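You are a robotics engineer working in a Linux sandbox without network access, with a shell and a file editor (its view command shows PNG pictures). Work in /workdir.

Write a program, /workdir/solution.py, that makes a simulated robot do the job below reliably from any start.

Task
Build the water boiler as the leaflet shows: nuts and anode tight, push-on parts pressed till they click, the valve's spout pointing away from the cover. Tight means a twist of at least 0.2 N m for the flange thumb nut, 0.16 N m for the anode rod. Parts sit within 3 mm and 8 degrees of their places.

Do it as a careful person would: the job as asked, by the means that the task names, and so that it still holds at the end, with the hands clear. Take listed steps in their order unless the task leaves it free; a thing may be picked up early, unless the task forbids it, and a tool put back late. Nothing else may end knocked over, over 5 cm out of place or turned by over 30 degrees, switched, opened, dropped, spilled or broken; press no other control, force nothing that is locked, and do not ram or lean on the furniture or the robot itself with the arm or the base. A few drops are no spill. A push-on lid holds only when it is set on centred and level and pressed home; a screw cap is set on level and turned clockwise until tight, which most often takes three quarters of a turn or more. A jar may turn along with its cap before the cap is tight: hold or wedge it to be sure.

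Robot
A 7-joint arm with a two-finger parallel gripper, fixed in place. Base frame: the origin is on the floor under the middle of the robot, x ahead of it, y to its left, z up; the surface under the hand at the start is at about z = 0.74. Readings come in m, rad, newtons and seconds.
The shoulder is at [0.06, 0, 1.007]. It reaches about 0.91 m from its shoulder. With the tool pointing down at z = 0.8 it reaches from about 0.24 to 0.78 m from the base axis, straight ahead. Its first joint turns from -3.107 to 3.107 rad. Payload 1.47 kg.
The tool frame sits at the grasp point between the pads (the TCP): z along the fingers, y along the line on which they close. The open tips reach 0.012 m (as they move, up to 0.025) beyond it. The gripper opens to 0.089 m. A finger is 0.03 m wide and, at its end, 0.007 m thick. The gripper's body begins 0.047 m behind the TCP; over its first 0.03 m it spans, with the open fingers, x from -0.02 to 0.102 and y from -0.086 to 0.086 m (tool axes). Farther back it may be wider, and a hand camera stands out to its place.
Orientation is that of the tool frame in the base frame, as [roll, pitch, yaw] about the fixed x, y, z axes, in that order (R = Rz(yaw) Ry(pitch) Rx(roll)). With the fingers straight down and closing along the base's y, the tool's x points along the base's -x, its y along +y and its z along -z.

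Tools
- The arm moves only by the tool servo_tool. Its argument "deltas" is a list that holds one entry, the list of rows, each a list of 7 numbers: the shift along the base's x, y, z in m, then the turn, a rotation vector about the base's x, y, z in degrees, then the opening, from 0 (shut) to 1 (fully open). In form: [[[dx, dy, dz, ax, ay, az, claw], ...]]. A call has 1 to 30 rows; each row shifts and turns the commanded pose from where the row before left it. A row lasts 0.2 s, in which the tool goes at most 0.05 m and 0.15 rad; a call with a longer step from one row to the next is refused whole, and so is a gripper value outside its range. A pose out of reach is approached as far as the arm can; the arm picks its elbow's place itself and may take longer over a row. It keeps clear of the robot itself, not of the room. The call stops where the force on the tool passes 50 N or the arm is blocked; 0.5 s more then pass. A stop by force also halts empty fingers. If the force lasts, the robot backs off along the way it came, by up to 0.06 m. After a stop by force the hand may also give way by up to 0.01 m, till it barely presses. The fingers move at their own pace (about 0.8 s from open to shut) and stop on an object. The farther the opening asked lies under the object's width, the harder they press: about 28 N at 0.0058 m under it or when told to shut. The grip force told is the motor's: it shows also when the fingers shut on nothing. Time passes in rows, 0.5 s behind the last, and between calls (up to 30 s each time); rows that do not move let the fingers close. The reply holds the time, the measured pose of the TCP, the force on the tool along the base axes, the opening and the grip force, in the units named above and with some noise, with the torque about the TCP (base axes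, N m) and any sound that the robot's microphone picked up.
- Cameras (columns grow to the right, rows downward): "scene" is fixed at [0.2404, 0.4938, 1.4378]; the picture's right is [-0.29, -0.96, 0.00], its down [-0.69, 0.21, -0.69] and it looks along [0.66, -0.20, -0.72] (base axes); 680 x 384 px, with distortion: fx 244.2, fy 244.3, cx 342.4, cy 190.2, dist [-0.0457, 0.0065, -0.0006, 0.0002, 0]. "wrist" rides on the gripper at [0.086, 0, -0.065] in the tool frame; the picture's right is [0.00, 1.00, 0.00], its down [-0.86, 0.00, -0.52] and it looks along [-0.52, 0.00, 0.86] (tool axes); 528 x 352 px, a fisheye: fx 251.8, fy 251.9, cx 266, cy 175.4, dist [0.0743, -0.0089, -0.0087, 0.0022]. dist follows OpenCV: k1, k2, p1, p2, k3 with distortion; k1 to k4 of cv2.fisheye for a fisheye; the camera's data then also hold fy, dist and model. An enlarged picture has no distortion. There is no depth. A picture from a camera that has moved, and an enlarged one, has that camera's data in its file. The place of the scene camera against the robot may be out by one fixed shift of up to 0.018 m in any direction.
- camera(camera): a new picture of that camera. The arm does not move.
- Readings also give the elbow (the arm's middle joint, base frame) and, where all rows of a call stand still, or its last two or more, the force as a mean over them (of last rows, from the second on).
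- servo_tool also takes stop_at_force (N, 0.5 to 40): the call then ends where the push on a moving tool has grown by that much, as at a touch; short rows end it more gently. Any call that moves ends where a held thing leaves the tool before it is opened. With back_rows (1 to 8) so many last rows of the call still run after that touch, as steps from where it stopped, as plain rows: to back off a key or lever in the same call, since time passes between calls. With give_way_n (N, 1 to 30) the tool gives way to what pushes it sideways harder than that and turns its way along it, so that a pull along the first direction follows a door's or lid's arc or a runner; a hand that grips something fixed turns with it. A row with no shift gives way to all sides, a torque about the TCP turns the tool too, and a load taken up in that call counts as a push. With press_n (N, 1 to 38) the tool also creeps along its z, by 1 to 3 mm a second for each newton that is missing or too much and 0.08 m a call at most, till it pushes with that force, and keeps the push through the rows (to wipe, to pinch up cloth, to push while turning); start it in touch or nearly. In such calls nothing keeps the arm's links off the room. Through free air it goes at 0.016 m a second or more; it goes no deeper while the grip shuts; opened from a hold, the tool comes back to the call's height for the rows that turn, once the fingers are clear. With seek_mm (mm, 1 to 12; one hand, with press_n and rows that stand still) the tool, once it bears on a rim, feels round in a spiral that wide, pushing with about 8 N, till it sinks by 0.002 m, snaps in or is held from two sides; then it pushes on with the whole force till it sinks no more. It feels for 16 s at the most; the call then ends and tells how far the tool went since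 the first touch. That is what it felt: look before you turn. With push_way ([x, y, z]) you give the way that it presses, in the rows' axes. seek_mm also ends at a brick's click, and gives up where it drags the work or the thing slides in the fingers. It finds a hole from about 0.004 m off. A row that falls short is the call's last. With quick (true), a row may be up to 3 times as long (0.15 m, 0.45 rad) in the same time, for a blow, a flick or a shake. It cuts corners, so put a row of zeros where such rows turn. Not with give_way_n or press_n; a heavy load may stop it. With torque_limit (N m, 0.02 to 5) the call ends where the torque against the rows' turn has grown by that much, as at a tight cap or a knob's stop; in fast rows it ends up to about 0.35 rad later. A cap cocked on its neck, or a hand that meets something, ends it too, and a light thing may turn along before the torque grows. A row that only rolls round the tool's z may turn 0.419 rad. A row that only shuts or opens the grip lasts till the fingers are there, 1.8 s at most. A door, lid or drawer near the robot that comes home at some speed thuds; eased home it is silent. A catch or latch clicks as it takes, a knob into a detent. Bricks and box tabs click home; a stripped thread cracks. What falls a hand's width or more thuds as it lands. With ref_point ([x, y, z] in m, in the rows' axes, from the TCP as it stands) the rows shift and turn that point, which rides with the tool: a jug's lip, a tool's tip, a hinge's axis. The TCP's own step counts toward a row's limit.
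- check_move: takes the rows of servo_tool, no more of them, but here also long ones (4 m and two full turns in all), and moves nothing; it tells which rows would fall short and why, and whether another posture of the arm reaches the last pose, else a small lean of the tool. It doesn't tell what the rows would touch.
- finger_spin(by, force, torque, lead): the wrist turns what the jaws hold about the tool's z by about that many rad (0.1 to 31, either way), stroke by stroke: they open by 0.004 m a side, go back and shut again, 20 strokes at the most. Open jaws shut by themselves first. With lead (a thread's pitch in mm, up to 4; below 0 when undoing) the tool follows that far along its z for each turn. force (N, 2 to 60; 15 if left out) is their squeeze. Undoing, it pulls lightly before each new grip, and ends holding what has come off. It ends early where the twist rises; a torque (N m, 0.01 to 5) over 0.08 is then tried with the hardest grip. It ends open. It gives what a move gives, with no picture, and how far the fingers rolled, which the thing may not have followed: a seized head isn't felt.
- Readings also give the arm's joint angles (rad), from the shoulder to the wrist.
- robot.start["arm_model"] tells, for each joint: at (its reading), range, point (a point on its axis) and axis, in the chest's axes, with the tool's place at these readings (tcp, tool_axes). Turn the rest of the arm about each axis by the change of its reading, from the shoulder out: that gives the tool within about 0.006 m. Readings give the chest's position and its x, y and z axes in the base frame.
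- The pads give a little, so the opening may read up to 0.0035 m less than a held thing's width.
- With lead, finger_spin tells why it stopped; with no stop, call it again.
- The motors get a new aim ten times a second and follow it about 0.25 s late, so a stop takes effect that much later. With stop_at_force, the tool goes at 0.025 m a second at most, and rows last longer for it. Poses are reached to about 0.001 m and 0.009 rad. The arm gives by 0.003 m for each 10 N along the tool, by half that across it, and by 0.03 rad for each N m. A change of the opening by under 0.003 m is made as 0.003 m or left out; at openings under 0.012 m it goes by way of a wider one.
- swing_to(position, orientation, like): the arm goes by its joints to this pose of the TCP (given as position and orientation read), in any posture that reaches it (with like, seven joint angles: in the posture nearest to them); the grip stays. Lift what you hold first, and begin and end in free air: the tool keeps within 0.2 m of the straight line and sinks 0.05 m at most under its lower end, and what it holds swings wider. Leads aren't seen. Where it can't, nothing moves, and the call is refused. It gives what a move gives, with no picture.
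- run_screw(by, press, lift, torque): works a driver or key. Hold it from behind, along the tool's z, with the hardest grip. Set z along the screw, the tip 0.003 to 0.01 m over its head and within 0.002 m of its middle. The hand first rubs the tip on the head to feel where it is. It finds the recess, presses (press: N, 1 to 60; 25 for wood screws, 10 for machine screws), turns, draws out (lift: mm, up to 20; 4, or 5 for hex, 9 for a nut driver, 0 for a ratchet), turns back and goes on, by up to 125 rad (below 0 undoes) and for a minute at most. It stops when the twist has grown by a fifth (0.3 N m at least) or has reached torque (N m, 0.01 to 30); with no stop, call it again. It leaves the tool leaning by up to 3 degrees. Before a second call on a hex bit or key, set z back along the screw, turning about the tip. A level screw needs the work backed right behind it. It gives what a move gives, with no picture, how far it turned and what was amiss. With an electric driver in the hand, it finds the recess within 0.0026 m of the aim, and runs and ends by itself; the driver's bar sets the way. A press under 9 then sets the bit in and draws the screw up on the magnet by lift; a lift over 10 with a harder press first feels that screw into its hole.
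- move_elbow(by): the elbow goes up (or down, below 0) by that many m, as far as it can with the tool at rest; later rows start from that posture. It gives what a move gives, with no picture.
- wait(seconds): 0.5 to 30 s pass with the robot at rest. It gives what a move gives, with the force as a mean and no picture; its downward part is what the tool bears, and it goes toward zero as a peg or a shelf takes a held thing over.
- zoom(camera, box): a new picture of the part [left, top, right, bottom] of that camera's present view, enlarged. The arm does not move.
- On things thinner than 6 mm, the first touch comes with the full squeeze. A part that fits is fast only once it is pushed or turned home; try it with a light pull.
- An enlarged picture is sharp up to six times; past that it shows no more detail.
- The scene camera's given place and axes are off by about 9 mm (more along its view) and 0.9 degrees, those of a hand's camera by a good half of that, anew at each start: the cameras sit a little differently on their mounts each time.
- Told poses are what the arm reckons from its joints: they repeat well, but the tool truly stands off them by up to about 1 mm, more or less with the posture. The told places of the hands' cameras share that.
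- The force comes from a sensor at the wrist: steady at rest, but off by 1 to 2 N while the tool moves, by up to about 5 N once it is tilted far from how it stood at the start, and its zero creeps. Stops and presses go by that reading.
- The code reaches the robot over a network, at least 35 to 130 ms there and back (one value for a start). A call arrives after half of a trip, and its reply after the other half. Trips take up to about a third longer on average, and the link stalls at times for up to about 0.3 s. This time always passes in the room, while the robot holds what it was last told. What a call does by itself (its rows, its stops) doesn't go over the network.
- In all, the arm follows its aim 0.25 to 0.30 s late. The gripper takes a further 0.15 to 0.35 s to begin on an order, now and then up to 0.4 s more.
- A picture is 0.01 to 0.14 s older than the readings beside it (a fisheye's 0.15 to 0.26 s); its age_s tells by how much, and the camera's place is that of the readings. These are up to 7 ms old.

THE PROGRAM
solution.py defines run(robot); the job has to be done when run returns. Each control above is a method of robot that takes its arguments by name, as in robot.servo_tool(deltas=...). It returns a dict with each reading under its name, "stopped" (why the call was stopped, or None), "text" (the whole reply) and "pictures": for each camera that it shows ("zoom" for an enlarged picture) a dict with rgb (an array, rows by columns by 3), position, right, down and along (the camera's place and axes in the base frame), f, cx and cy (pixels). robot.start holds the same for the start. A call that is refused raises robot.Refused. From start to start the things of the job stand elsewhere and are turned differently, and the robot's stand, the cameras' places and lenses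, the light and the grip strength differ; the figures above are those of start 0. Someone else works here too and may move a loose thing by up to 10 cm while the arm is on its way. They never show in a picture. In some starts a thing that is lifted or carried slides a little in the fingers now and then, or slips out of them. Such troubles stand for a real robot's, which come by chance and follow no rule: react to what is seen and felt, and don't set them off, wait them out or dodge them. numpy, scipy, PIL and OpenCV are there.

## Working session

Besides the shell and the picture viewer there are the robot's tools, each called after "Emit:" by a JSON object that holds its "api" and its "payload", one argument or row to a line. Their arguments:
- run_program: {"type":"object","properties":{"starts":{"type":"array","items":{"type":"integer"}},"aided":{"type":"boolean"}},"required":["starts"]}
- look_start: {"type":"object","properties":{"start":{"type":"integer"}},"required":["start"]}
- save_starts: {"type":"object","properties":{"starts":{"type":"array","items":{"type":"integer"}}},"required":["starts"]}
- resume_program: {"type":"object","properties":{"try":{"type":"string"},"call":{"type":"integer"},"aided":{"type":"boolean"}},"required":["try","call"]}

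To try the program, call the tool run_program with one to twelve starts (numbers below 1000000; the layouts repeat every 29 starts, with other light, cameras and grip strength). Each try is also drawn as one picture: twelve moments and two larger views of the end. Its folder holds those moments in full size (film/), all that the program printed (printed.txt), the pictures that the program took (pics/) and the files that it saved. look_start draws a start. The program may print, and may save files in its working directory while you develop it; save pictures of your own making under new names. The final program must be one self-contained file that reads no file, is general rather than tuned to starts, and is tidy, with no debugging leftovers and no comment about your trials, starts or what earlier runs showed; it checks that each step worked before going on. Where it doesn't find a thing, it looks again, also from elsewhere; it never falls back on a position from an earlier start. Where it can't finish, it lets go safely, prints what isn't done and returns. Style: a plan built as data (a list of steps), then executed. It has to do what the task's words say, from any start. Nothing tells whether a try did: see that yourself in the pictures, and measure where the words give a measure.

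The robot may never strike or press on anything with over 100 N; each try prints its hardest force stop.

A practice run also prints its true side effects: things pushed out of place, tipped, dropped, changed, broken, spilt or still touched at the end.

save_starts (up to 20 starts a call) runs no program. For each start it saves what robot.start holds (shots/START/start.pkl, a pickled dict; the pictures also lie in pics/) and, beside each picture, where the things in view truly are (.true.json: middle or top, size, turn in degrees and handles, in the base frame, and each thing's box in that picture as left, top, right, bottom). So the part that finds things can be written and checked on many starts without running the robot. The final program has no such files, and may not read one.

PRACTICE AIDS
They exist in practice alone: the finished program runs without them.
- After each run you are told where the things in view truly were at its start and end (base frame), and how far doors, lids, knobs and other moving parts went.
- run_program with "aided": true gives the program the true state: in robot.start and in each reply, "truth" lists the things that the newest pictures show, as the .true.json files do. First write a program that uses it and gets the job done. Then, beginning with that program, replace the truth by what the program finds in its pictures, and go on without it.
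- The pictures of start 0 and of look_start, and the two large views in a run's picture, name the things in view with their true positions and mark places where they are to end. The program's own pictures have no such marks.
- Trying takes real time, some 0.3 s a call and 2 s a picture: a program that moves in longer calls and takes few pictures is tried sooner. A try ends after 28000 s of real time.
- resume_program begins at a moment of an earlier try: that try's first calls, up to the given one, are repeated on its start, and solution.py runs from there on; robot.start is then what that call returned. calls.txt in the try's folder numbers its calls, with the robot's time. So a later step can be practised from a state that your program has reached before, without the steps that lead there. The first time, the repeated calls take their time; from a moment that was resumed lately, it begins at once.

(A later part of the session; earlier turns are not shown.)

```bash
cd /workdir && cat src/80_build.py
```

```text
# ---------------------------------------------------------------- taking and setting down

SQUEEZE, GASKET_SQUEEZE = 0.008, 0.015
SQUEEZED_GASKET = Shape(tube("black", 21.65, 28.9, 0, 12, np.diag([1, 0.775, 1, 1]), (0.6, 1.9)))
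EASY = 7   # the cost above which a part is rather moved first than taken as it lies
DROPS = (0, 0.004, 0.008, 0.012, 0.018)   # a small part that is turned over has to be let go above the table


def lying_poses(thing):
    """The ways to lay a thing on its side that are nearest to how it lies now."""
    slopes = [slope for slope, _ in RESTS[thing.kind] if 45 < slope < 100]
    slope, roll = min(slopes, key=lambda s: abs(s * DEG - tilt(thing.pose))), heading(thing.pose[2, :2] * [-1, 1]) / DEG
    rolls = (roll, 90 * round(roll / 90)) if abs(thing.pose[2, 2]) < 0.95 else (90, -90, 180, 0)
    poses = [resting(thing.shape, (slope, roll)) for roll in rolls]
    return [pose for pose in poses if pose[2, 3] < min(p[2, 3] for p in poses) + 3 * MM]


class Handler(Pilot):
    """Takes things, watches how they sit in the fingers, and moves them about on the table."""

    def take(self, thing, grasp):
        arm, scene = self.arm, self.scene
        thing.misses.append(thing.pose @ inverse(grasp.grip))
        thing.disturbed, arm.opening = True, grasp.opening
        self.travel(shift(z=APPROACH) @ thing.pose @ inverse(grasp.grip))
        arm.weigh()
        picture = arm.look(ball(thing.middle, 1.1 * thing.shape.reach + 0.008))
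        if picture.sees(thing.skin[::7], scene.solids(thing)).mean() > 0.4:
            seen, trust = measure([picture], thing, thing.pose, scene.solids(thing), 4)
            if trust < 0.35:
                thing.trust = 0.0
                raise Trouble(f"the {thing.kind} is no longer where it was")
            pads = apply(inverse(grasp.grip), 0.018 * UP)
            slide = (apply(seen, pads) - apply(thing.pose, pads)) * [1, 1, 0]
            thing.pose = shift(*slide) @ turn_about(apply(thing.pose, pads), turn_between(thing.pose, seen) * UP) @ thing.pose
        tool = thing.pose @ inverse(grasp.grip)
        self.glide(shift(z=0.045) @ tool, rest=0)
        if not arm.move(tool, step=0.005, stop_at_force=7) and arm.pose[2, 3] - tool[2, 3] > 2 * MM:
            raise Trouble(f"the fingers met something on the way to the {thing.kind}")
        arm.fingers(grasp.width - (GASKET_SQUEEZE if thing.kind == "gasket" else SQUEEZE))
        arm.rows([STILL])
        if arm.reply["finger_force"] < 0.8 or (thing.kind != "gasket" and abs(arm.width + MM - grasp.width) > 3.5 * MM):
            arm.fingers(max(grasp.opening, arm.width + RELEASE_GAP))
            raise Trouble(f"the fingers did not close on the {thing.kind} as they should")
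        self.held, self.grip, self.span = thing, inverse(arm.pose) @ thing.pose, grasp.width
        self.grip[1, 3] = grasp.grip[1, 3]
        if not arm.move(shift(z=0.01) @ arm.aim, step=0.005, rest=0, stop_at_force=10):
            self.check_hold()
            if "force" in (arm.stopped or ""):
                self.release()
                raise Trouble(f"the {thing.kind} is stuck")
        thing.misses.pop()

    def held_solid(self):
        """The held part's shape and its pose in the tool frame."""
        if self.held.kind == "gasket" and self.span > 0.03:
            return SQUEEZED_GASKET, self.grip @ turn(z=heading(self.grip[1, :3]) - np.pi / 2)
        return self.held.shape, self.grip

    def look_at_held(self, *also):
        """Sees how the part sits in the fingers, as it may have slid or swung; the picture holds other points too."""
        arm, (shape, grip) = self.arm, self.held_solid()
        arm.weigh()
        self.check_hold()
        picture = arm.look(np.vstack([apply(arm.pose @ grip, ball(shape.middle, shape.reach + 0.008)), *also]))
        seen = fit_held(picture, shape, picture.tool @ grip, self.scene.solids(self.held), self.scene.inland > 0)
        self.grip = inverse(picture.tool) @ seen @ inverse(grip) @ self.grip
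        return picture

    def release(self):
        arm, thing = self.arm, self.held
        arm.relax()
        thing.pose, self.held = arm.pose @ self.grip, None
        arm.fingers(self.span + RELEASE_GAP)

    def leave(self, thing):
        """Rises till the fingers are clear of a thing."""
        tips = apply(self.arm.pose, hand_at(self.arm.opening).tips)
        self.rise(max(0.04, thing.skin[:, 2].max() + 0.012 - tips[:, 2].min()))

    def lower(self, depth, force=5):
        """Goes down by up to depth, till something is touched."""
        self.arm.move(shift(z=-depth) @ self.arm.aim, step=0.005, rest=0, free=False, stop_at_force=force)
        self.check_hold()

    def set_down(self, target):
        thing = self.held
        self.travel(shift(z=0.025) @ target @ inverse(self.grip))
        self.look_at_held()
        tool = shift(z=0.01) @ target @ inverse(self.grip)
        if np.isfinite(self.scene.relief(thing).crowding(tool, self.span + RELEASE_GAP)) and self.arm.kinematics.solve(tool) is not None:
            self.glide(tool, rest=0)
        self.lower(min(0.04, apply(self.arm.pose, hand_at(self.span).tips)[:, 2].min() - TABLE_Z - MM), 4)
        self.release()
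        thing.pose = shift(z=TABLE_Z - apply(target, thing.shape.skin)[:, 2].min()) @ target
        self.leave(thing)

    def resting_places(self, thing):
        """Lists of poses on the table to which a thing might be moved, the most useful first."""
        spots, spins = self.scene.free_spots(thing), np.arange(0, 360, 30) * DEG
        if thing.kind not in PEGS and tilt(thing.pose) < 125 * DEG:
            for drop, spot in itertools.product(DROPS, spots[:4]):
                yield [standing_at(*spot, TABLE_Z + drop, yaw) for yaw in spins]
            if tilt(thing.pose) < 20 * DEG:
                return
        judge = GraspPlanner(self.arm, self.scene.relief(thing), thing, [])
        for drop, lying in itertools.product(DROPS, lying_poses(thing)):
            from_head = inverse(shift(*apply(lying, head_of(thing.kind).high * UP) + 0.03 * UP) @ hand_down(np.pi, 50 * DEG)) @ lying
            poses = [[standing_at(*spot, TABLE_Z + drop, yaw) @ lying for yaw in spins] for spot in spots]
            costs = np.array([[judge.cost_at(pose, from_head, 0.05) + 0.1 * k for pose in row] for k, row in enumerate(poses)])
            for row in sorted(range(len(spots)), key=lambda row: costs[row].min()):
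                yield [poses[row][k] for k in np.argsort(costs[row]) if costs[row, k] <= costs[row].min() + 0.7]
        as_it_lies = shift(*-thing.middle[:2], -thing.skin[:, 2].min()) @ thing.pose
        for drop, spot in itertools.product(DROPS, spots[:4]):
            yield [standing_at(*spot, TABLE_Z + drop, yaw) @ as_it_lies for yaw in spins]

    def restage(self, thing):
        """Moves a thing to a free spot where it is easier to take; returns False if it cannot be taken."""
        relief = self.scene.relief(thing)
        if GraspPlanner(self.arm, relief, thing, [thing.pose], (-60, 60)).best():
            for targets in self.resting_places(thing):
                grasp = GraspPlanner(self.arm, relief, thing, targets).best()
                if grasp:
                    self.take(thing, grasp)
                    self.set_down(grasp.target)
                    return True
        return False

    def draw_out(self, thing):
        """Slides a thing that cannot be gripped into the open, under the shut fingers; returns whether there is a way."""
        arm, relief, tips = self.arm, self.scene.relief(thing), hand_at(0).tips
        judge, skin = GraspPlanner(arm, relief, thing, []), thing.skin
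        top, goal = summit(skin), np.r_[self.scene.free_spots(thing)[0], TABLE_Z]
        ways = sorted((0.05 * level(angle * DEG) for angle in range(0, 360, 20)), key=lambda way: 5 * norm(top + way - goal) + sum(
            (relief.room(skin + share * way, margin) < -3 * MM).mean() * weight for share in (0.3, 1) for margin, weight in ((2, 9), (20, 1))))
        leans = [0 * UP] + [lean * DEG * level(angle * DEG) for lean in (15, 30, 45) for angle in range(0, 360, 45)]
        tools = [shift(*top) @ turn(*lean) @ hand_down(yaw * DEG) for lean in leans for yaw in range(0, 360, 20)]
        tools = [shift(*top + summit(-apply(tool, tips))) @ tool for tool in tools]
        for way, tool in itertools.product(ways[:4], tools):
            if all(np.isfinite(judge.cost_at(shift(*share * way) @ tool, np.eye(4), 0)) for share in (0, 0.5, 1)):
                thing.disturbed, arm.opening = True, 0.0
                self.travel(shift(z=0.02) @ tool)
                arm.weigh()
                self.lower(0.026, 2)
                arm.relax()
                arm.rows([np.r_[way / 12, 0, 0, 0]] * 12, press_n=3, push_way=[0, 0, -1], stop_at_force=10)
                arm.lose_aim()
                self.rise(0.04)
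                return True
        return False

    def put_aside(self):
        """Sets the held part down on the table in any way that its grip allows."""
        thing, relief = self.held, self.scene.relief(self.held)
        for targets in [*self.resting_places(thing), [thing.pose]]:
            raised = [shift(z=0.003) @ target for target in targets]
            cost, target = GraspPlanner(self.arm, relief, thing, raised).best_target(self.grip, self.span)
            if np.isfinite(cost):
                return self.set_down(shift(z=-0.003) @ target)
        raise Trouble(f"no place was found for the {thing.kind}")

    def recover(self):
        """Gets the hand clear and empty after a trouble."""
        for _ in range(3):
            try:
                if "robot's body" in self.arm.reply["text"] and self.arm.joints[0] > 1.5:
                    self.arm.move(turn_about(self.scene.shoulder, -3 * DEG * UP) @ shift(z=0.02) @ self.arm.aim, stop_at_force=15)
                self.arm.move(shift(z=0.04) @ self.arm.aim, step=0.01, stop_at_force=15)
                self.check_hold()
                return self.held and self.put_aside()
            except Trouble as trouble:
                print(f"While getting clear: {trouble}.")
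        if self.held:
            self.arm.move(shift(z=-0.3) @ self.arm.aim, step=0.01, free=False, stop_at_force=5)
            self.release()
            self.arm.move(shift(z=0.06) @ self.arm.aim)


# ---------------------------------------------------------------- building

ATTEMPTS, SAME_TROUBLES = 10, 5
HARDEST_PRESS = 45


class Builder(Handler):
    """Carries out the steps of the plan."""

    def planner(self, step, thing):
        targets = [self.scene.tank.pose @ step.pose(step.loose, 2 * np.pi * k / step.turns) for k in range(step.turns)]
        slant = (-50 if step.part in PEGS else -20, 20)
        return GraspPlanner(self.arm, self.scene.relief(thing), thing, targets, slant, (step.entry + HOVER - step.loose) * MM)

    def fetch(self, step, thing):
        """Takes the part in a way that it can be put in its place; returns its pose there."""
        scene, moved_away, restaged = self.scene, [thing], 0
        while True:
            if not self.locate(thing):
                self.uncover(thing)
            grasp = self.planner(step, thing).best()
            if (grasp.cost > EASY and not restaged if grasp else restaged < 4) and self.restage(thing):
                restaged += 1
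            elif grasp:
                self.take(thing, grasp)
                return grasp.target
            else:
                gaps = {t: t.shape.distance(t.pose, thing.skin).min() - (t.skin[:, 2].max() - TABLE_Z) / 2
                        for t in scene.things if t.trust and t.kind in PARTS and t not in moved_away}
                in_the_way = (t for t in sorted(gaps, key=gaps.get) if gaps[t] < 0.035)
                moved_away.append(next((t for t in in_the_way if self.locate(t) and self.restage(t)), None))
                if not moved_away[-1] and (moved_away.count(None) > 2 or not self.locate(thing) or not self.draw_out(thing)):
                    raise Trouble(f"no way was found to take the {step.part}")

    def uncover(self, thing):
        """Looks for a missing part under the larger ones, beginning with those that seem to lie oddly."""
        larger = [t for t in self.scene.things if t.trust and t.kind in PARTS and t.shape.reach > thing.shape.reach]
        for other in sorted(larger, key=lambda t: t.trust + t.disturbed)[:3]:
            last, spot = thing.pose, other.middle
            if self.locate(other) and self.restage(other):
                thing.pose, thing.trust = standing_at(*spot[:2]), 0.0
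                if self.locate(thing, 1):
                    return
                thing.pose = last
        raise Trouble(f"the {thing.kind} was not found")

    def clear_round_tank(self, step):
        """Moves the parts that the hand could no longer get at once this step is done."""
        scene, tank = self.scene, self.scene.tank
        coming = SHAPES[step.part], tank.pose @ step.pose(step.home)
        for thing in scene.things:
            if thing.trust and thing.kind in PARTS - {step.part} and norm(thing.middle[:2] - coming[1][:2, 3]) < 0.2:
                relief = Relief(scene.ground, [coming, *scene.solids(thing, lost=True)])
                if not GraspPlanner(self.arm, relief, thing, [thing.pose], (-30, 30)).best() and self.locate(thing):
                    self.restage(thing)

    def look_at_tank(self, step, others):
        """The tank's pose as seen from where the hand is; the scene follows if it has been pushed a little."""
        tank, mouth = self.scene.tank, step.pose(step.entry)[:3, 3]
        picture = self.arm.look(ball(apply(tank.pose, mouth * [1, 1, 0] + 0.11 * UP), 0.11))
        fits = [fit_shape([picture], tank.shape, tank.pose, play, None, others, mouth)
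                for play in ((2, 2, 1, 0.1, 0.1, 0.3), (9, 9, 1, 0.1, 0.1, 3))]
        pose, share = fits[fits[1][1] > fits[0][1] + 0.05]
        if share < 0.4:
            tank.trust = 0.0
            raise Trouble("the tank is no longer where it was")
        if norm(apply(pose, tank.shape.skin) - tank.skin).max() > 3.5 * MM:
            tank.pose = standing_at(*pose[:2, 3], tank.pose[2, 3], heading(pose[:3, 0]))
        return pose

    def sight(self, step):
        """Measures the held part and what takes it in one picture; returns the tank's pose to go by."""
        tank = self.scene.tank
        picture = self.look_at_held(ball((tank.pose @ step.pose(step.entry - 10))[:3, 3], 0.04))
        shape, grip = self.held_solid()
        others = [(shape, picture.tool @ grip)]
        pose = self.look_at_tank(step, others)
        socket = [s for s in tank.shape.solids if norm(s.place[:2, 3] / MM - step.place) < 1]
        others.append((Shape(*[s for s in tank.shape.solids if s not in socket]), pose))
        return fit_shape([picture], Shape(*socket), pose, (0.8, 0.8, 0, 0, 0, 0), picture.camera, others)[0]

    def insert(self, step, target):
        """Lowers the held part into its place, feeling for the way where it catches; returns whether it is all in.

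        A ring that catches once it is captive is not pushed on, as that would cock it; let go, it slides down.
        """
        arm, tank = self.arm, self.scene.tank.pose

        def tool(height):
            return tank @ step.pose(height, yaw) @ inverse(self.grip)

        def foot():
            return (inverse(tank) @ arm.pose @ self.grip)[2, 3] / MM

        yaw = self.turn_on_tank(step, target)
        for _ in range(4):
            self.travel(tool(step.entry + HOVER))
            grip, tank = self.grip, self.sight(step)
            if norm(turn_between(grip, self.grip)) > 7 * DEG:
                cost, target = self.planner(step, self.held).best_target(self.grip, self.span)
                if not np.isfinite(cost):
                    raise Trouble(f"the {step.part} has swung in the fingers")
                yaw = self.turn_on_tank(step, target)
                continue
            self.glide(tool(step.entry + 12), tool(step.entry + 4), step=0.01)
            seeks = 0
            while seeks < 3:
                before = foot()
                self.lower((before - step.home + 4) * MM)
                if step.has_entered(foot()) or foot() < step.captive and (step.part in RINGS or foot() > before - 1.5):
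                    return step.has_entered(foot())
                if foot() > before - 1.5:
                    arm.rows([STILL] * 10, press_n=8, seek_mm=3, push_way=[0, 0, -1])
                    self.check_hold()
                    seeks += 1 if foot() < before - 2 else 2
                arm.relax()
            self.rise((step.entry + HOVER - foot()) * MM)
        raise Trouble(f"the {step.part} did not go into its place")

    def turn_on_tank(self, step, pose):
        """The allowed turn of a part about its axis that is nearest to its pose."""
        pitch = 2 * np.pi / step.turns
        return pitch * round(heading((inverse(self.scene.tank.pose) @ pose)[:3, 0]) / pitch)

    def has_clicked(self):
        return "snap" in self.arm.heard or "click" in self.arm.heard

    def press(self):
        """Presses straight down, harder and harder, till the part clicks or slides in the fingers."""
        arm, start, aside = self.arm, self.arm.pose[2, 3], np.zeros(2)
        for _ in range(20):
            if self.has_clicked() or arm.push[2] > HARDEST_PRESS or start - arm.pose[2, 3] > (4 if self.held else 12) * MM:
                break
            yielding = (arm.push * GIVE)[:2]
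            arm.nudge(np.r_[yielding, -np.clip((HARDEST_PRESS - arm.push[2]) / 5, 1.3, 2.5) * MM])
            aside = np.zeros(2) if arm.stopped else aside + yielding
        arm.nudge(np.r_[-aside, max(arm.push[2], 0) * GIVE[2]])
        arm.relax()

    def come_over(self, thing, height, opening):
        """Brings the tool over a part in its place; returns its pose with the tips that high over the part's foot."""
        arm, relief = self.arm, self.scene.relief(thing)
        tips, outward = apply(thing.pose, height * UP), self.polar(thing.middle)[1]
        tools = [shift(*tips) @ hand_down(outward + yaw * DEG) @ shift(z=-tip_depth(opening)) for yaw in range(-150, 151, 15)]
        tools.sort(key=lambda tool: min(relief.crowding(tool, opening), 9) + 0.3 * norm(turn_between(arm.pose, tool)))
        tool = next((tool for tool in tools if arm.kinematics.solve(shift(z=0.04) @ tool) is not None), None)
        if tool is None:
            raise Trouble(f"the {thing.kind} is out of reach")
        arm.fingers(opening)
        self.travel(shift(z=0.04) @ tool)
        arm.weigh()
        return tool

    def looks_home(self, step, thing):
        """Looks from where the hand is whether a part sits as it should in the end."""
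        tank, home = self.scene.tank, step.pose(step.home, self.turn_on_tank(step, thing.pose))
        self.arm.fingers(max(self.arm.opening, 0.05))
        seat = self.look_at_tank(step, [(thing.shape, thing.pose)])
        picture, others = self.arm.look(ball(thing.middle, thing.shape.reach + 0.025)), [(tank.shape, seat)]
        thing.pose, axes = seat @ home, turn(z=heading(thing.middle - picture.eye))
        pose, share = fit_shape([picture], thing.shape, thing.pose, (0.02, 1, 5, 2, 2, 4), axes, others)
        trust = trust_from(share, colour_match([picture], thing.shape, pose, others))
        return trust > 0.3 and abs(pose[2, 3] - thing.pose[2, 3]) < 3 * MM and tilt(pose) < 6 * DEG

    def height_on_place(self, step, thing):
        """Studies a part that was last seen near its place; returns how high it sits there, or infinity if it does not."""
        tank = self.scene.tank

        def foot():
            return (inverse(tank.pose) @ thing.pose)[:3, 3] / MM

        if thing.pose is None or norm(foot()[:2] - step.place) > 20:
            return np.inf
        yaw = self.turn_on_tank(step, thing.pose)
        thing.pose, *seeds = (tank.pose @ step.pose(height, yaw) for height in (step.captive, step.entry, step.loose, step.home))
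        is_on = self.study(thing, *seeds) and norm(foot()[:2] - step.place) < 6 and tilt(thing.pose) < 8 * DEG
        return foot()[2] if is_on else np.inf

    def spout_error(self, step, thing):
        """Looks from above by how much the valve on its pipe is turned from where it should point."""
        picture = self.view_closely(thing, 0, 0)
        if not picture:
            raise Trouble("the valve cannot be seen from above")
        pose = self.look_at_tank(step, [(thing.shape, thing.pose)]) @ step.pose(step.loose)
        pose = fit_shape([picture], Shape(*thing.shape.solids[:2]), pose, (1, 1, 3, 0, 0, 0))[0]
        error = spout_turn(picture, pose)
        thing.pose = pose @ turn(z=error)
        return error

    def align(self, step, thing):
        """Turns the valve by its cap till the spout points away from the cover."""
        arm, cap = self.arm, head_of(thing.kind)
        for _ in range(3):
            error = self.spout_error(step, thing)
            if abs(error) < 2.5 * DEG:
                return
            arm.move(self.come_over(thing, cap.high - 0.01, 2 * cap.radius + 0.012), step=0.005, stop_at_force=7)
            arm.fingers(2 * cap.radius - SQUEEZE)
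            arm.move(arm.aim @ turn(z=error), free=False, torque_limit=0.3)
            arm.fingers(2 * cap.radius + RELEASE_GAP)
            self.leave(thing)

    def screw(self, step, thing):
        arm, head = self.arm, head_of(thing.kind)
        tool = self.come_over(thing, head.high - 0.009, 2 * head.radius + 0.012)
        arm.move(tool, step=0.005, stop_at_force=7)
        for _ in range(6):
            arm.call("finger_spin", by=31, lead=step.pitch, torque=step.torque)
            arm.lose_aim()
            arm.opening = arm.width
            if arm.width < 2 * head.radius:
                raise Trouble(f"the {step.part} is not on its thread")
            if "rose to the torque" in (arm.stopped or ""):
                return
        raise Trouble(f"the {step.part} did not get tight")

    def press_home(self, step, thing):
        height, opening = PRESS_SPOTS.get(thing.kind, (2 * thing.shape.middle[2], 0.0))
        self.come_over(thing, height, opening)
        self.lower(0.05)
        self.press()
        if not self.has_clicked():
            raise Trouble(f"the {step.part} did not click")

    def put_on(self, step, thing):
        """Takes a part to its place and lets it go there, pressing it home first where the grip is fit for that."""
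        if step.part == "cover":
            self.clear_round_tank(step)
        target = self.fetch(step, thing)
        self.arm.heard = ""
        entered = self.insert(step, target)
        if entered and step.fastening == "click" and not step.has_spout and tilt(self.arm.pose) > 155 * DEG:
            self.press()
        self.release()
        self.leave(thing)
        if not entered and not step.has_entered(self.height_on_place(step, thing)):
            raise Trouble(f"the {step.part} is caught on its way")

    def attempt(self, step, thing, afresh):
        """One go at a step. A part that is on its place already is left there, unless it is to be put on afresh."""
        scene = self.scene
        if not scene.tank.trust and not self.locate(scene.tank):
            raise Trouble("the tank was not found")
        if not step.has_entered(self.height_on_place(step, thing)) or afresh:
            self.put_on(step, thing)
        if step.has_spout:
            self.align(step, thing)
        if step.fastening == "screw":
            self.screw(step, thing)
            self.leave(thing)
        elif step.fastening == "click" and not self.has_clicked():
            self.press_home(step, thing)
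            self.leave(thing)
        if not self.looks_home(step, thing) and self.height_on_place(step, thing) > step.home + 3.5:
            raise Trouble(f"the {step.part} does not sit as it should")
        if step.has_spout and abs(self.spout_error(step, thing)) > 6 * DEG:
            raise Trouble("the spout does not point away from the cover")
        scene.things.remove(thing)
        scene.tank.shape = scene.tank.shape.joined(thing.shape, step.pose(step.home, self.turn_on_tank(step, thing.pose)))

    def persist(self, name, action):
        """Repeats an action till it goes through, or till the troubles get too many; returns whether it went through."""
        troubles = []
        while len(troubles) < ATTEMPTS and all(troubles.count(trouble) < SAME_TROUBLES for trouble in troubles):
            try:
                action(len(troubles))
                return True
            except Exception as trouble:
                print(f"{name}: {trouble}.")
                troubles.append(str(trouble))
                self.recover()
        return False

    def build(self, step):
        thing = max(self.scene.of_kind(step.part), key=lambda t: t.trust)
        return self.persist(step.part, lambda count: self.attempt(step, thing, afresh=count % 3 == 2))

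    def withdraw(self):
        self.arm.move(shift(z=0.05) @ self.arm.aim, stop_at_force=15)


def run(robot):
    builder, steps = Builder(robot), list(PLAN)
    if builder.persist("survey", lambda count: builder.survey(count * 7 * DEG)):
        while steps and builder.build(steps[0]):
            print(f"The {steps.pop(0).part} is in place.")
    builder.withdraw()
    print("Not done: " + ", ".join(step.part for step in steps) if steps else "The boiler is built.")
```

```bash
cd /workdir && cat src/40_arm.py && cat mk.sh tr.sh lg.sh && cat ex/hook.py ex/t_wood.py ex/t_stand.py
```

```text
# ---------------------------------------------------------------- the arm

FULL_OPENING = 0.0887
MAST = np.array([-0.11, 0.17])
WRIST = np.array([0, 0, -0.247])
STILL = np.zeros(6)
GIVE = np.array([0.2, 0.2, 0.45]) * MM   # how far the arm yields to a newton


def hand_down(yaw, lean=0.0):
    """The tool pointing down with its camera toward yaw; lean swings the fingers to the camera's side."""
    return turn(z=yaw) @ turn(x=np.pi) @ turn(y=lean)


class Kinematics:
    """The arm's joints, kept with the elbow up and with little twist in the upper arm and forearm."""

    TWIST = np.array([0, 0, 1, 0, 0.25, 0, 0])

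    def __init__(self, start):
        model, chest = start["arm_model"], np.array(start["chest position"])
        self.reading, self.limits = np.array(model["at"]), np.array(model["range"])
        self.points, self.axes = np.array(model["point"]) + chest, unit(model["axis"])
        self.tool = pose_of(np.array(model["tcp"]) + chest, Rotation.from_matrix(np.array(model["tool_axes"]).T).as_matrix())
        self.shoulder = self.points[0]
        self.limits[3, 1] += 0.08   # the elbow needs less to spare where it folds
        self.limits[0, 1] = 1.9     # beyond this the shoulder meets the mast

    def forward(self, joints):
        """The tool's pose, and a point and the axis of each joint."""
        turns = Rotation.from_rotvec(self.axes * (joints - self.reading)[:, None]).as_matrix()
        rotation, offset, points, axes = np.eye(3), np.zeros(3), np.empty((7, 3)), np.empty((7, 3))
        for k in range(7):
            points[k], axes[k] = rotation @ self.points[k] + offset, rotation @ self.axes[k]
            rotation = rotation @ turns[k]
            offset = points[k] - rotation @ self.points[k]
        return pose_of(offset, rotation) @ self.tool, points, axes

    def solve(self, pose, spare=0.12):
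        """Joint angles that reach the pose with so many radians to spare, or None."""
        behind = apply(pose, WRIST) - self.shoulder
        if not 0.1 + spare / 3 < norm(behind) < 0.74:
            return None
        joints = np.array([heading(behind), 0.1, 0, 1.5, 0, 1.3, 0])
        joints[6] = heading(self.forward(joints)[0][:3, :3].T @ pose[:3, 0])
        for _ in range(25):
            reached, points, axes = self.forward(joints)
            miss = np.r_[pose[:3, 3] - reached[:3, 3], 0.3 * turn_between(reached, pose)]
            if norm(miss) < 2e-4:
                break
            left, gains, right = np.linalg.svd(np.vstack([np.cross(axes, reached[:3, 3] - points).T, 0.3 * axes.T]))
            step, idle = right[:6].T @ (left.T @ miss * gains / (gains ** 2 + 1e-4)), right[6]
            step -= 0.6 * idle * (idle @ (self.TWIST * (joints + step))) / (idle @ (self.TWIST * idle) + 0.02)
            joints += step * min(1, 0.5 / np.abs(step).max())
        else:
            return None
        joints[6] = wrap(joints[6])
        room = np.r_[joints - self.limits[:, 0], self.limits[:, 1] - joints, joints[3] - 0.47, joints[5] + 1.32,
                     3 * (norm(points[3, :2] - MAST) - 0.07)]
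        return joints if room.min() > spare else None

    def overreach(self, pose):
        """The level shift that brings a pose well within the length of the arm."""
        behind = apply(pose, WRIST) - self.shoulder
        length = np.hypot(behind @ pose[:3, 2], norm(np.cross(behind, pose[:3, 2])) - 0.076)
        return -1.2 * max(length - 0.641, 0) * level(heading(behind))

    def forearm(self, joints):
        """Points on the wrist's housing and the forearm, but for those by the shoulder, which the robot minds itself."""
        _, points, axes = self.forward(joints)
        back = axes[4] * np.sign(axes[4] @ (points[3] - points[4]))
        ways = (0.045 * axes[5], -0.045 * axes[5], *np.outer(np.arange(5), 0.06 * back))
        skin = np.vstack([ball(points[4] + way, 0.05) for way in ways])
        return skin[norm(skin[:, :2] - self.shoulder[:2]) > 0.11]


class Arm:
    """The robot's controls, with a record of where the tool is and where it is aimed."""

    def __init__(self, robot):
        self.robot, self.kinematics = robot, Kinematics(robot.start)
        self.lens = robot.start["pictures"]["wrist"]
        self.heard, self.tint, self.free_force = "", np.zeros(3), np.zeros(3)
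        self.note(robot.start)
        self.aim, self.doubt = self.pose, 1.0
        self.opening = min(self.width, FULL_OPENING)
        self.told_mount = self.mount = inverse(self.pose) @ camera_pose(self.lens)

    def note(self, reply):
        self.reply, self.stopped = reply, reply["stopped"]
        self.pose = pose_of(reply["position"], Rotation.from_euler("xyz", reply["orientation"]).as_matrix())
        self.joints, self.width = np.array(reply["joint angles"]), reply["gripper_width"]
        self.force, self.torque = np.array(reply["force"]), np.array(reply["wrist_torque"])
        self.heard += reply["text"]

    def call(self, control, **arguments):
        try:
            self.note(getattr(self.robot, control)(**arguments))
        except self.robot.Refused as refusal:
            raise Trouble(f"{control} was refused ({refusal})") from refusal

    def lose_aim(self):
        """After a touch the robot has set its own aim; take the reading till free moves tell better."""
        self.aim, self.doubt = self.pose, 4.0

    def rows(self, rows, **options):
        claw = float(np.clip(self.opening / FULL_OPENING, 0, 1))
        self.call("servo_tool", deltas=[[[*map(float, row), claw] for row in rows]], **options)

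    def move(self, *poses, step=0.025, rest=1, free=True, **options):
        """Moves the tool straight through the poses; returns False if it did not get there."""
        rows, goal = [], poses[-1]
        for last, pose in zip([self.aim, *poses], poses):
            way, rotation = pose[:3, 3] - last[:3, 3], turn_between(last, pose)
            count = int(max(1, np.ceil(norm(way) / step), np.ceil(norm(rotation) / 0.14)))
            rows += [np.r_[way, rotation / DEG] / count] * count
        rows += [STILL] * rest
        for first in range(0, len(rows), 30):
            gripped = self.reply["finger_force"] > 1.5
            self.rows(rows[first:first + 30], **options)
            if self.stopped or "out of reach" in self.reply["text"] or gripped and self.reply["finger_force"] < 0.8:
                break
        if self.stopped or norm(self.pose[:3, 3] - goal[:3, 3]) > 4 * MM or norm(turn_between(self.pose, goal)) > 3 * DEG:
            self.lose_aim()
            return False
        self.aim = goal
        if free and self.doubt:
            share = self.doubt / (self.doubt + 1)
            self.aim = pose_of(goal[:3, 3] + share * (self.pose[:3, 3] - goal[:3, 3]),
                               (turn(*share * turn_between(goal, self.pose)) @ goal)[:3, :3])
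            self.doubt = share
        return True

    def nudge(self, way):
        """Shifts the aim of a tool that bears on something."""
        self.rows([np.r_[way, 0, 0, 0], STILL, STILL])

    def weigh(self):
        """Comes to rest in free air and takes the force there as the zero for what follows."""
        self.rows([STILL, STILL])
        self.free_force = self.force

    @property
    def push(self):
        return self.force - self.free_force

    def relax(self):
        """Gives way till the tool hardly pushes on anything."""
        for _ in range(5):
            if norm(self.push * [1, 1, 0.5]) > 3:
                self.nudge(self.push * GIVE)
        self.lose_aim()

    def swing(self, goal, joints):
        """Goes by the joints to the goal; returns False if that was refused or stopped."""
        angles = Rotation.from_matrix(goal[:3, :3]).as_euler("xyz")
        try:
            self.call("swing_to", position=goal[:3, 3].tolist(), orientation=angles.tolist(), like=joints.tolist())
        except Trouble:
            return False
        self.aim, self.doubt = goal, 0.0
        if self.stopped or norm(self.pose[:3, 3] - goal[:3, 3]) > 3 * MM:
            self.lose_aim()
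        return not self.stopped

    def raise_elbow(self):
        """Near the robot the elbow sinks aside as the hand turns, till it would meet the body."""
        for _ in range(3):
            if self.joints[1] < -0.2 and abs(self.joints[2]) > 0.3:
                self.call("move_elbow", by=0.2)

    def fingers(self, opening):
        self.opening = float(np.clip(opening, 0, FULL_OPENING))
        self.rows([STILL])

    def look(self, points):
        """An enlarged picture of the wrist camera that holds these points."""
        local = apply(inverse(self.pose @ self.mount), points)
        local[:, 2] = np.maximum(local[:, 2], 0.01)
        lens = self.lens
        matrix = np.array([[lens["f"], 0, lens["cx"]], [0, lens["fy"], lens["cy"]], [0, 0, 1]])
        pixels = cv2.fisheye.projectPoints(local[None], np.zeros(3), np.zeros(3), matrix, np.array(lens["dist"], float))[0][0]
        size = np.array(lens["rgb"].shape[1::-1])
        half = np.minimum(np.maximum(np.ptp(pixels, axis=0) / 2, 45), size / 2)
        centre = np.clip((pixels.min(0) + pixels.max(0)) / 2, half, size - half)
        return self.enlarge([*(centre - half), *(centre + half)])

    def enlarge(self, box):
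        reply = self.robot.zoom(camera="wrist", box=[float(side) for side in box])
        self.heard += reply["text"]
        return Picture(reply["pictures"]["zoom"], self.told_mount, self.mount, self.width, self.tint)


def ball(centre, radius, ways=unit([w for w in itertools.product((-1, 0, 1), repeat=3) if any(w)])):
    """Points that stand for a ball."""
    return centre + radius * ways


#!/bin/bash
cd /workdir; cat src/*.py ex/devrun.py "$@" > solution.py && python3 -m py_compile solution.py
#!/bin/bash
for d in $(ls -d runs/$1_start* | sort -V); do echo "${d#*start}: $(grep -E '^(Not done|The boiler is)' $d/log.txt | cut -c1-50)"; grep -E "^TROUBLE|CRASH|REFUSED|thud|crack|passed 50|over 50|blocked|left the tool" $d/log.txt | sed -e "s/ t [0-9.]* p \[[^]]*\]//" -e "s/ tq \[[^]]*\]//" -e "s/'g', //g" -e "s/'//g" -e "s/build, persist, //; s/persist, //; s/<lambda>, //; s/; the commanded.*//; s/servo_tool//" | cut -c1-170 | awk '{k=$0; sub(/\[[0-9]+\]/,"",k); if(k==p){c++} else {if(c)print "     x" c+1; c=0; print "  " $0}; p=k} END{if(c)print "     x" c+1}' | head -${2:-12}; done
#!/bin/bash
# lg.sh RUN START [from-regex] [to-regex]
sed -e "s/ t [0-9.]* p \[[^]]*\]//" -e "s/ tq \[[^]]*\]//" -e "s/: the force on the tool changed by as much.*/ touch/" -e "s/; the commanded pos.*//" -e "s/np.float64//g" -e "s/, 'push_way': \[0, 0, -1\]//" -e "s/servo_tool/sv/" -e "s/  */ /g" -e "s/the tool went since the first touch/went/" runs/$1_start$2/log.txt | sed -n "/${3:-.}/,/${4:-XXXX}/p" | cut -c1-230

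# ======== dev hooks
import traceback, sys
REC=[]; TRACE=[]; G={}
def _wrap(cls,name,pre=None,post=None):
    f=getattr(cls,name)
    def g(self,*a,**k):
        if pre: pre(self,*a,**k)
        r=f(self,*a,**k)
        if post: post(self,r,*a,**k)
        return r
    setattr(cls,name,g)
def _n(): return G['R'].n
def _kind(shape): return next((k for k,s in SHAPES.items() if s is shape),'tank' if shape.reach>.15 else 'gasket')
def _lean(a): return round(np.arctan2(a[2,0],-a[2,2])/DEG)
_wrap(Arm,'enlarge',post=lambda s,p,b:setattr(p,'n',_n()))
_fit=fit_shape
def fit_shape(pictures,shape,pose,play,axes=None,others=(),pivot=None):
    out,share=_fit(pictures,shape,pose,play,axes,others,pivot)
    who=[f.name for f in traceback.extract_stack()[-4:-1]]
    if not {'search','offers','refresh','fit_mount','calibrate','find_pose','appraise'}&set(who):
        p=pictures[0]; w=who[-1] if who[-1]!='measure' else who[-2]
        if w=='fit_held' and play[0]!=2: return out,share
        o=Outline(p,shape,out,1,others,count=1500)
        REC.append(dict(n=p.n,who=w,kind=_kind(shape),pose=pose,out=out,share=share,play=play,width=p.width,tool=p.tool,px=np.float32(o.pixels),border=o.border))
        c=shape.middle if pivot is None else pivot
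        print(f'   fit[{p.n}] {w} {_kind(shape)} d',((apply(out,c)-apply(pose,c))/MM).round(1),(turn_between(pose,out)/DEG).round(1),round(share,2))
    return out,share
_fh=fit_held
def fit_held(p,shape,e,others,area):
    out=_fh(p,shape,e,others,area); REC[-1].update(final=out,things=_things(G['B'].scene),built=list(G.get('built',[])))
    if REC[-1]['share']<.7: print('   -> held d',((apply(out,shape.middle)-apply(e,shape.middle))/MM).round(1),(turn_between(e,out)/DEG).round(1))
    return out
def _truth(kind,near):
    l=[t for t in G['R'].truth if TRUE.get(t['name'])==kind]
    if l:
        t=min(l,key=lambda t:norm(np.array(t['centre'])-near)); return f"truth d{((np.array(t['centre'])-near)/MM).round()} tilt {t['tilt']} yaw {t['yaw']} z {[round(z/MM-740) for z in t['foot_top_z']]}"
    return ''
TRUE={'boiler tank':'tank','flange gasket':'gasket','heating element':'element','insulating bush':'bush','flange thumb nut':'nut','anode cap':'anode cap','terminal cover':'cover','thermostat knob':'knob','red pipe collar':'red collar','blue pipe collar':'blue collar','pipe end cap':'pipe cap','rod thermostat':'thermostat','anode rod':'anode','safety valve':'valve','pilot lens':'lamp'}
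def _take(s,t,g):
    a=t.pose@inverse(g.grip); b=g.target@inverse(g.grip)
    print(f' take[{_n()}] {t.kind} at',t.middle.round(3),'tilt',round(tilt(t.pose)/DEG),'lean',_lean(a),_lean(b),'roll',round(a[2,1],2),'cost',round(g.cost,1),'w',round(g.width/MM,1),round(g.opening/MM,1),'grip',(g.grip[:3,3]/MM).round(1),_truth(t.kind,t.middle))
_wrap(Handler,'take',_take,lambda s,r,t,g:print('   held w',s.arm.width,s.arm.reply['finger_force'],'f',s.arm.force,'q',s.arm.joints.round(2)))
_wrap(Handler,'release',lambda s:print(f'   release[{_n()}] foot',((inverse(s.scene.tank.pose)@s.arm.pose@s.grip)[:3,3]/MM).round(1),'tilt',round(tilt(s.arm.pose@s.grip)/DEG,1),'f',s.arm.force,_truth(s.held.kind,apply(s.arm.pose@s.grip,s.held.shape.middle))))
def _note(s,reply):
    B=G.get('B'); TRACE.append((_n(),reply['time'],s.pose,s.joints,s.force,s.width,reply['finger_force']))
    if B and B.held and (reply['stopped'] or 'heard' in reply['text']): print('      foot',((inverse(B.scene.tank.pose)@s.pose@B.grip)[:3,3]/MM).round(1))
_wrap(Arm,'note',post=lambda s,r,reply:_note(s,reply))
def _dump():
    B=G['B']; pickle.dump(dict(stud=STUD,corners=G.get('corners'),shoulder=B.scene.shoulder,model={k:G['R'].start[k] for k in('arm_model','chest position')},rec=REC,trace=TRACE,mount=B.arm.mount,told=B.arm.told_mount,tint=B.arm.tint,things=[(t.kind,t.pose,t.trust) for t in B.scene.things]),open('rec.pkl','wb'))

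_wrap(Builder,'looks_home',post=lambda s,r,step,t:print(f'   LOOKS HOME {step.part} {r}'))
_wrap(Builder,'height_on_place',post=lambda s,r,step,t:np.isfinite(r) and print('   ON PLACE',round(r,1),t.trust))
_wrap(Builder,'spout_error',post=lambda s,r,step,t:print(f'   SPOUT[{_n()}] {r/DEG:.1f}'))
STUD=[]; PICS=[]
def _things(sc): return [(t.kind,t.pose,t.trust) for t in sc.things]
def _fresh_truth(kind):
    if 'truth' not in G['R'].start: return []
    G['R'].camera(camera='wrist'); return [t for t in G['R'].truth if TRUE.get(t['name'])==kind]
_wrap(Scene,'set_table',lambda s,c:G.update(corners=c))
_wrap(Pilot,'view_closely',post=lambda s,p,*a:p and PICS.append((p.n,p.width)))
def _study0(s,t,*seeds): PICS.clear(); STUD.append(dict(what='study',kind=t.kind,index=s.scene.things.index(t),seeds=[t.pose,*seeds],things=_things(s.scene),built=list(G.get('built',[]))))
def _study1(s,r,t,*seeds):
    tr=_fresh_truth(t.kind); STUD[-1].update(pics=list(PICS),pose=t.pose,trust=t.trust,truth=tr)
    print(f'  STUDY[{_n()}] {t.kind} views {len(PICS)} trust {t.trust:.2f} at',t.middle.round(3),'tilt',round(tilt(t.pose)/DEG),_truth(t.kind,t.middle))
_wrap(Pilot,'study',_study0,_study1)
def _suspect(s,r,P,t):
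    STUD.append(dict(what='suspect',kind=t.kind,index=s.things.index(t),things=_things(s),pics=[(p.n,p.width) for p in P],built=list(G.get('built',[])))); print(f'  suspect[{_n()}] {t.kind}',t.middle.round(3) if t.trust else None)
_wrap(Scene,'suspect',post=_suspect)
_wrap(Shape,'joined',lambda s,o,p:G.setdefault('built',[]).append((_kind(o),p)))
def _recover(s):
    e=sys.exc_info()[1]
    if e and not isinstance(e,Trouble): print('CRASH',traceback.format_exc())
_wrap(Handler,'recover',_recover)
_wrap(Arm,'nudge',post=lambda s,r,w:print('      nudge',(w/MM).round(1),'->',s.push.round(1),'z',round(s.pose[2,3]/MM,1)))
def _step(s,step): print(f'=== {step.part} [{_n()}] t',s.arm.reply['time'],'cpu',round(time.process_time()-G['t0'])); _dump()
_wrap(Builder,'build',_step)
_wrap(Builder,'survey',post=lambda s,r,*a:print('survey',' '.join(f'{t.kind}:{t.trust:.2f}' for t in s.scene.things)))
_wrap(Builder,'__init__',post=lambda s,r,robot:G.update(B=s))
_wrap(Trouble,'__init__',lambda s,m:print(f'TROUBLE[{_n()}]',m,[f.name for f in traceback.extract_stack()[-7:-2]]))
_run=run
def run(robot):
    cv2.setNumThreads(1); G['R']=Spy(robot); G['t0']=time.process_time()
    try: _run(G['R'])
    except Exception: print('CRASH',traceback.format_exc()); _print(traceback.format_exc()[-300:])
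    _dump()
exec(open('dev.py').read())
for d in sys.argv[1:]:
    D,P,sc=survey_of('keep/'+d.replace(':','_start')); sc.search(P,set(STOCK)-{'rack','stand'})
    view=TopView(P)
    for s,p in sc.solids(): view.explain(s,p)
    line=d
    for k in('rack','stand'):
        t=sc.of_kind(k)[0]; G=view.guesses(t,UPRIGHT,sc.area,3); line+=' | '+k
        for score,pose in G:
            p,tr=measure(P,t,pose,sc.solids(),3+min(t.shape.reach/MM/20,7)); line+=f' {p[:2,3].round(2)} {score:.2f}/{tr:.2f}'
        sc.search(P,{k})
        if t.trust: view.explain(t.shape,t.pose)
    print(line,flush=True)
exec(open('dev.py').read())
D,P,sc=survey_of('keep/027_start126'); sc.search(P)
view=TopView(P)
for s,p in sc.solids(): view.explain(s,p)
t=sc.of_kind('stand')[0]; pose=view.guesses(t,UPRIGHT,sc.area,3)[0][1]; pose,tr=measure(P,t,pose,sc.solids(),7)
Q=sorted(P,key=lambda p:-p.sees(apply(pose,t.shape.skin)).mean())[:3]
ims=[draw(p,[(t.shape,pose),(SHAPES['rack'],sc.of_kind('rack')[0].pose)]) for p in Q]
D,P,sc=survey_of('keep/027_start127'); sc.search(P); t=sc.of_kind('rack')[0]
ims+=[draw(p,[(t.shape,t.pose)]) for p in sorted(P,key=lambda p:-p.sees(t.skin).mean())[:3]]
mont(ims,'v/a.png',3)
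```

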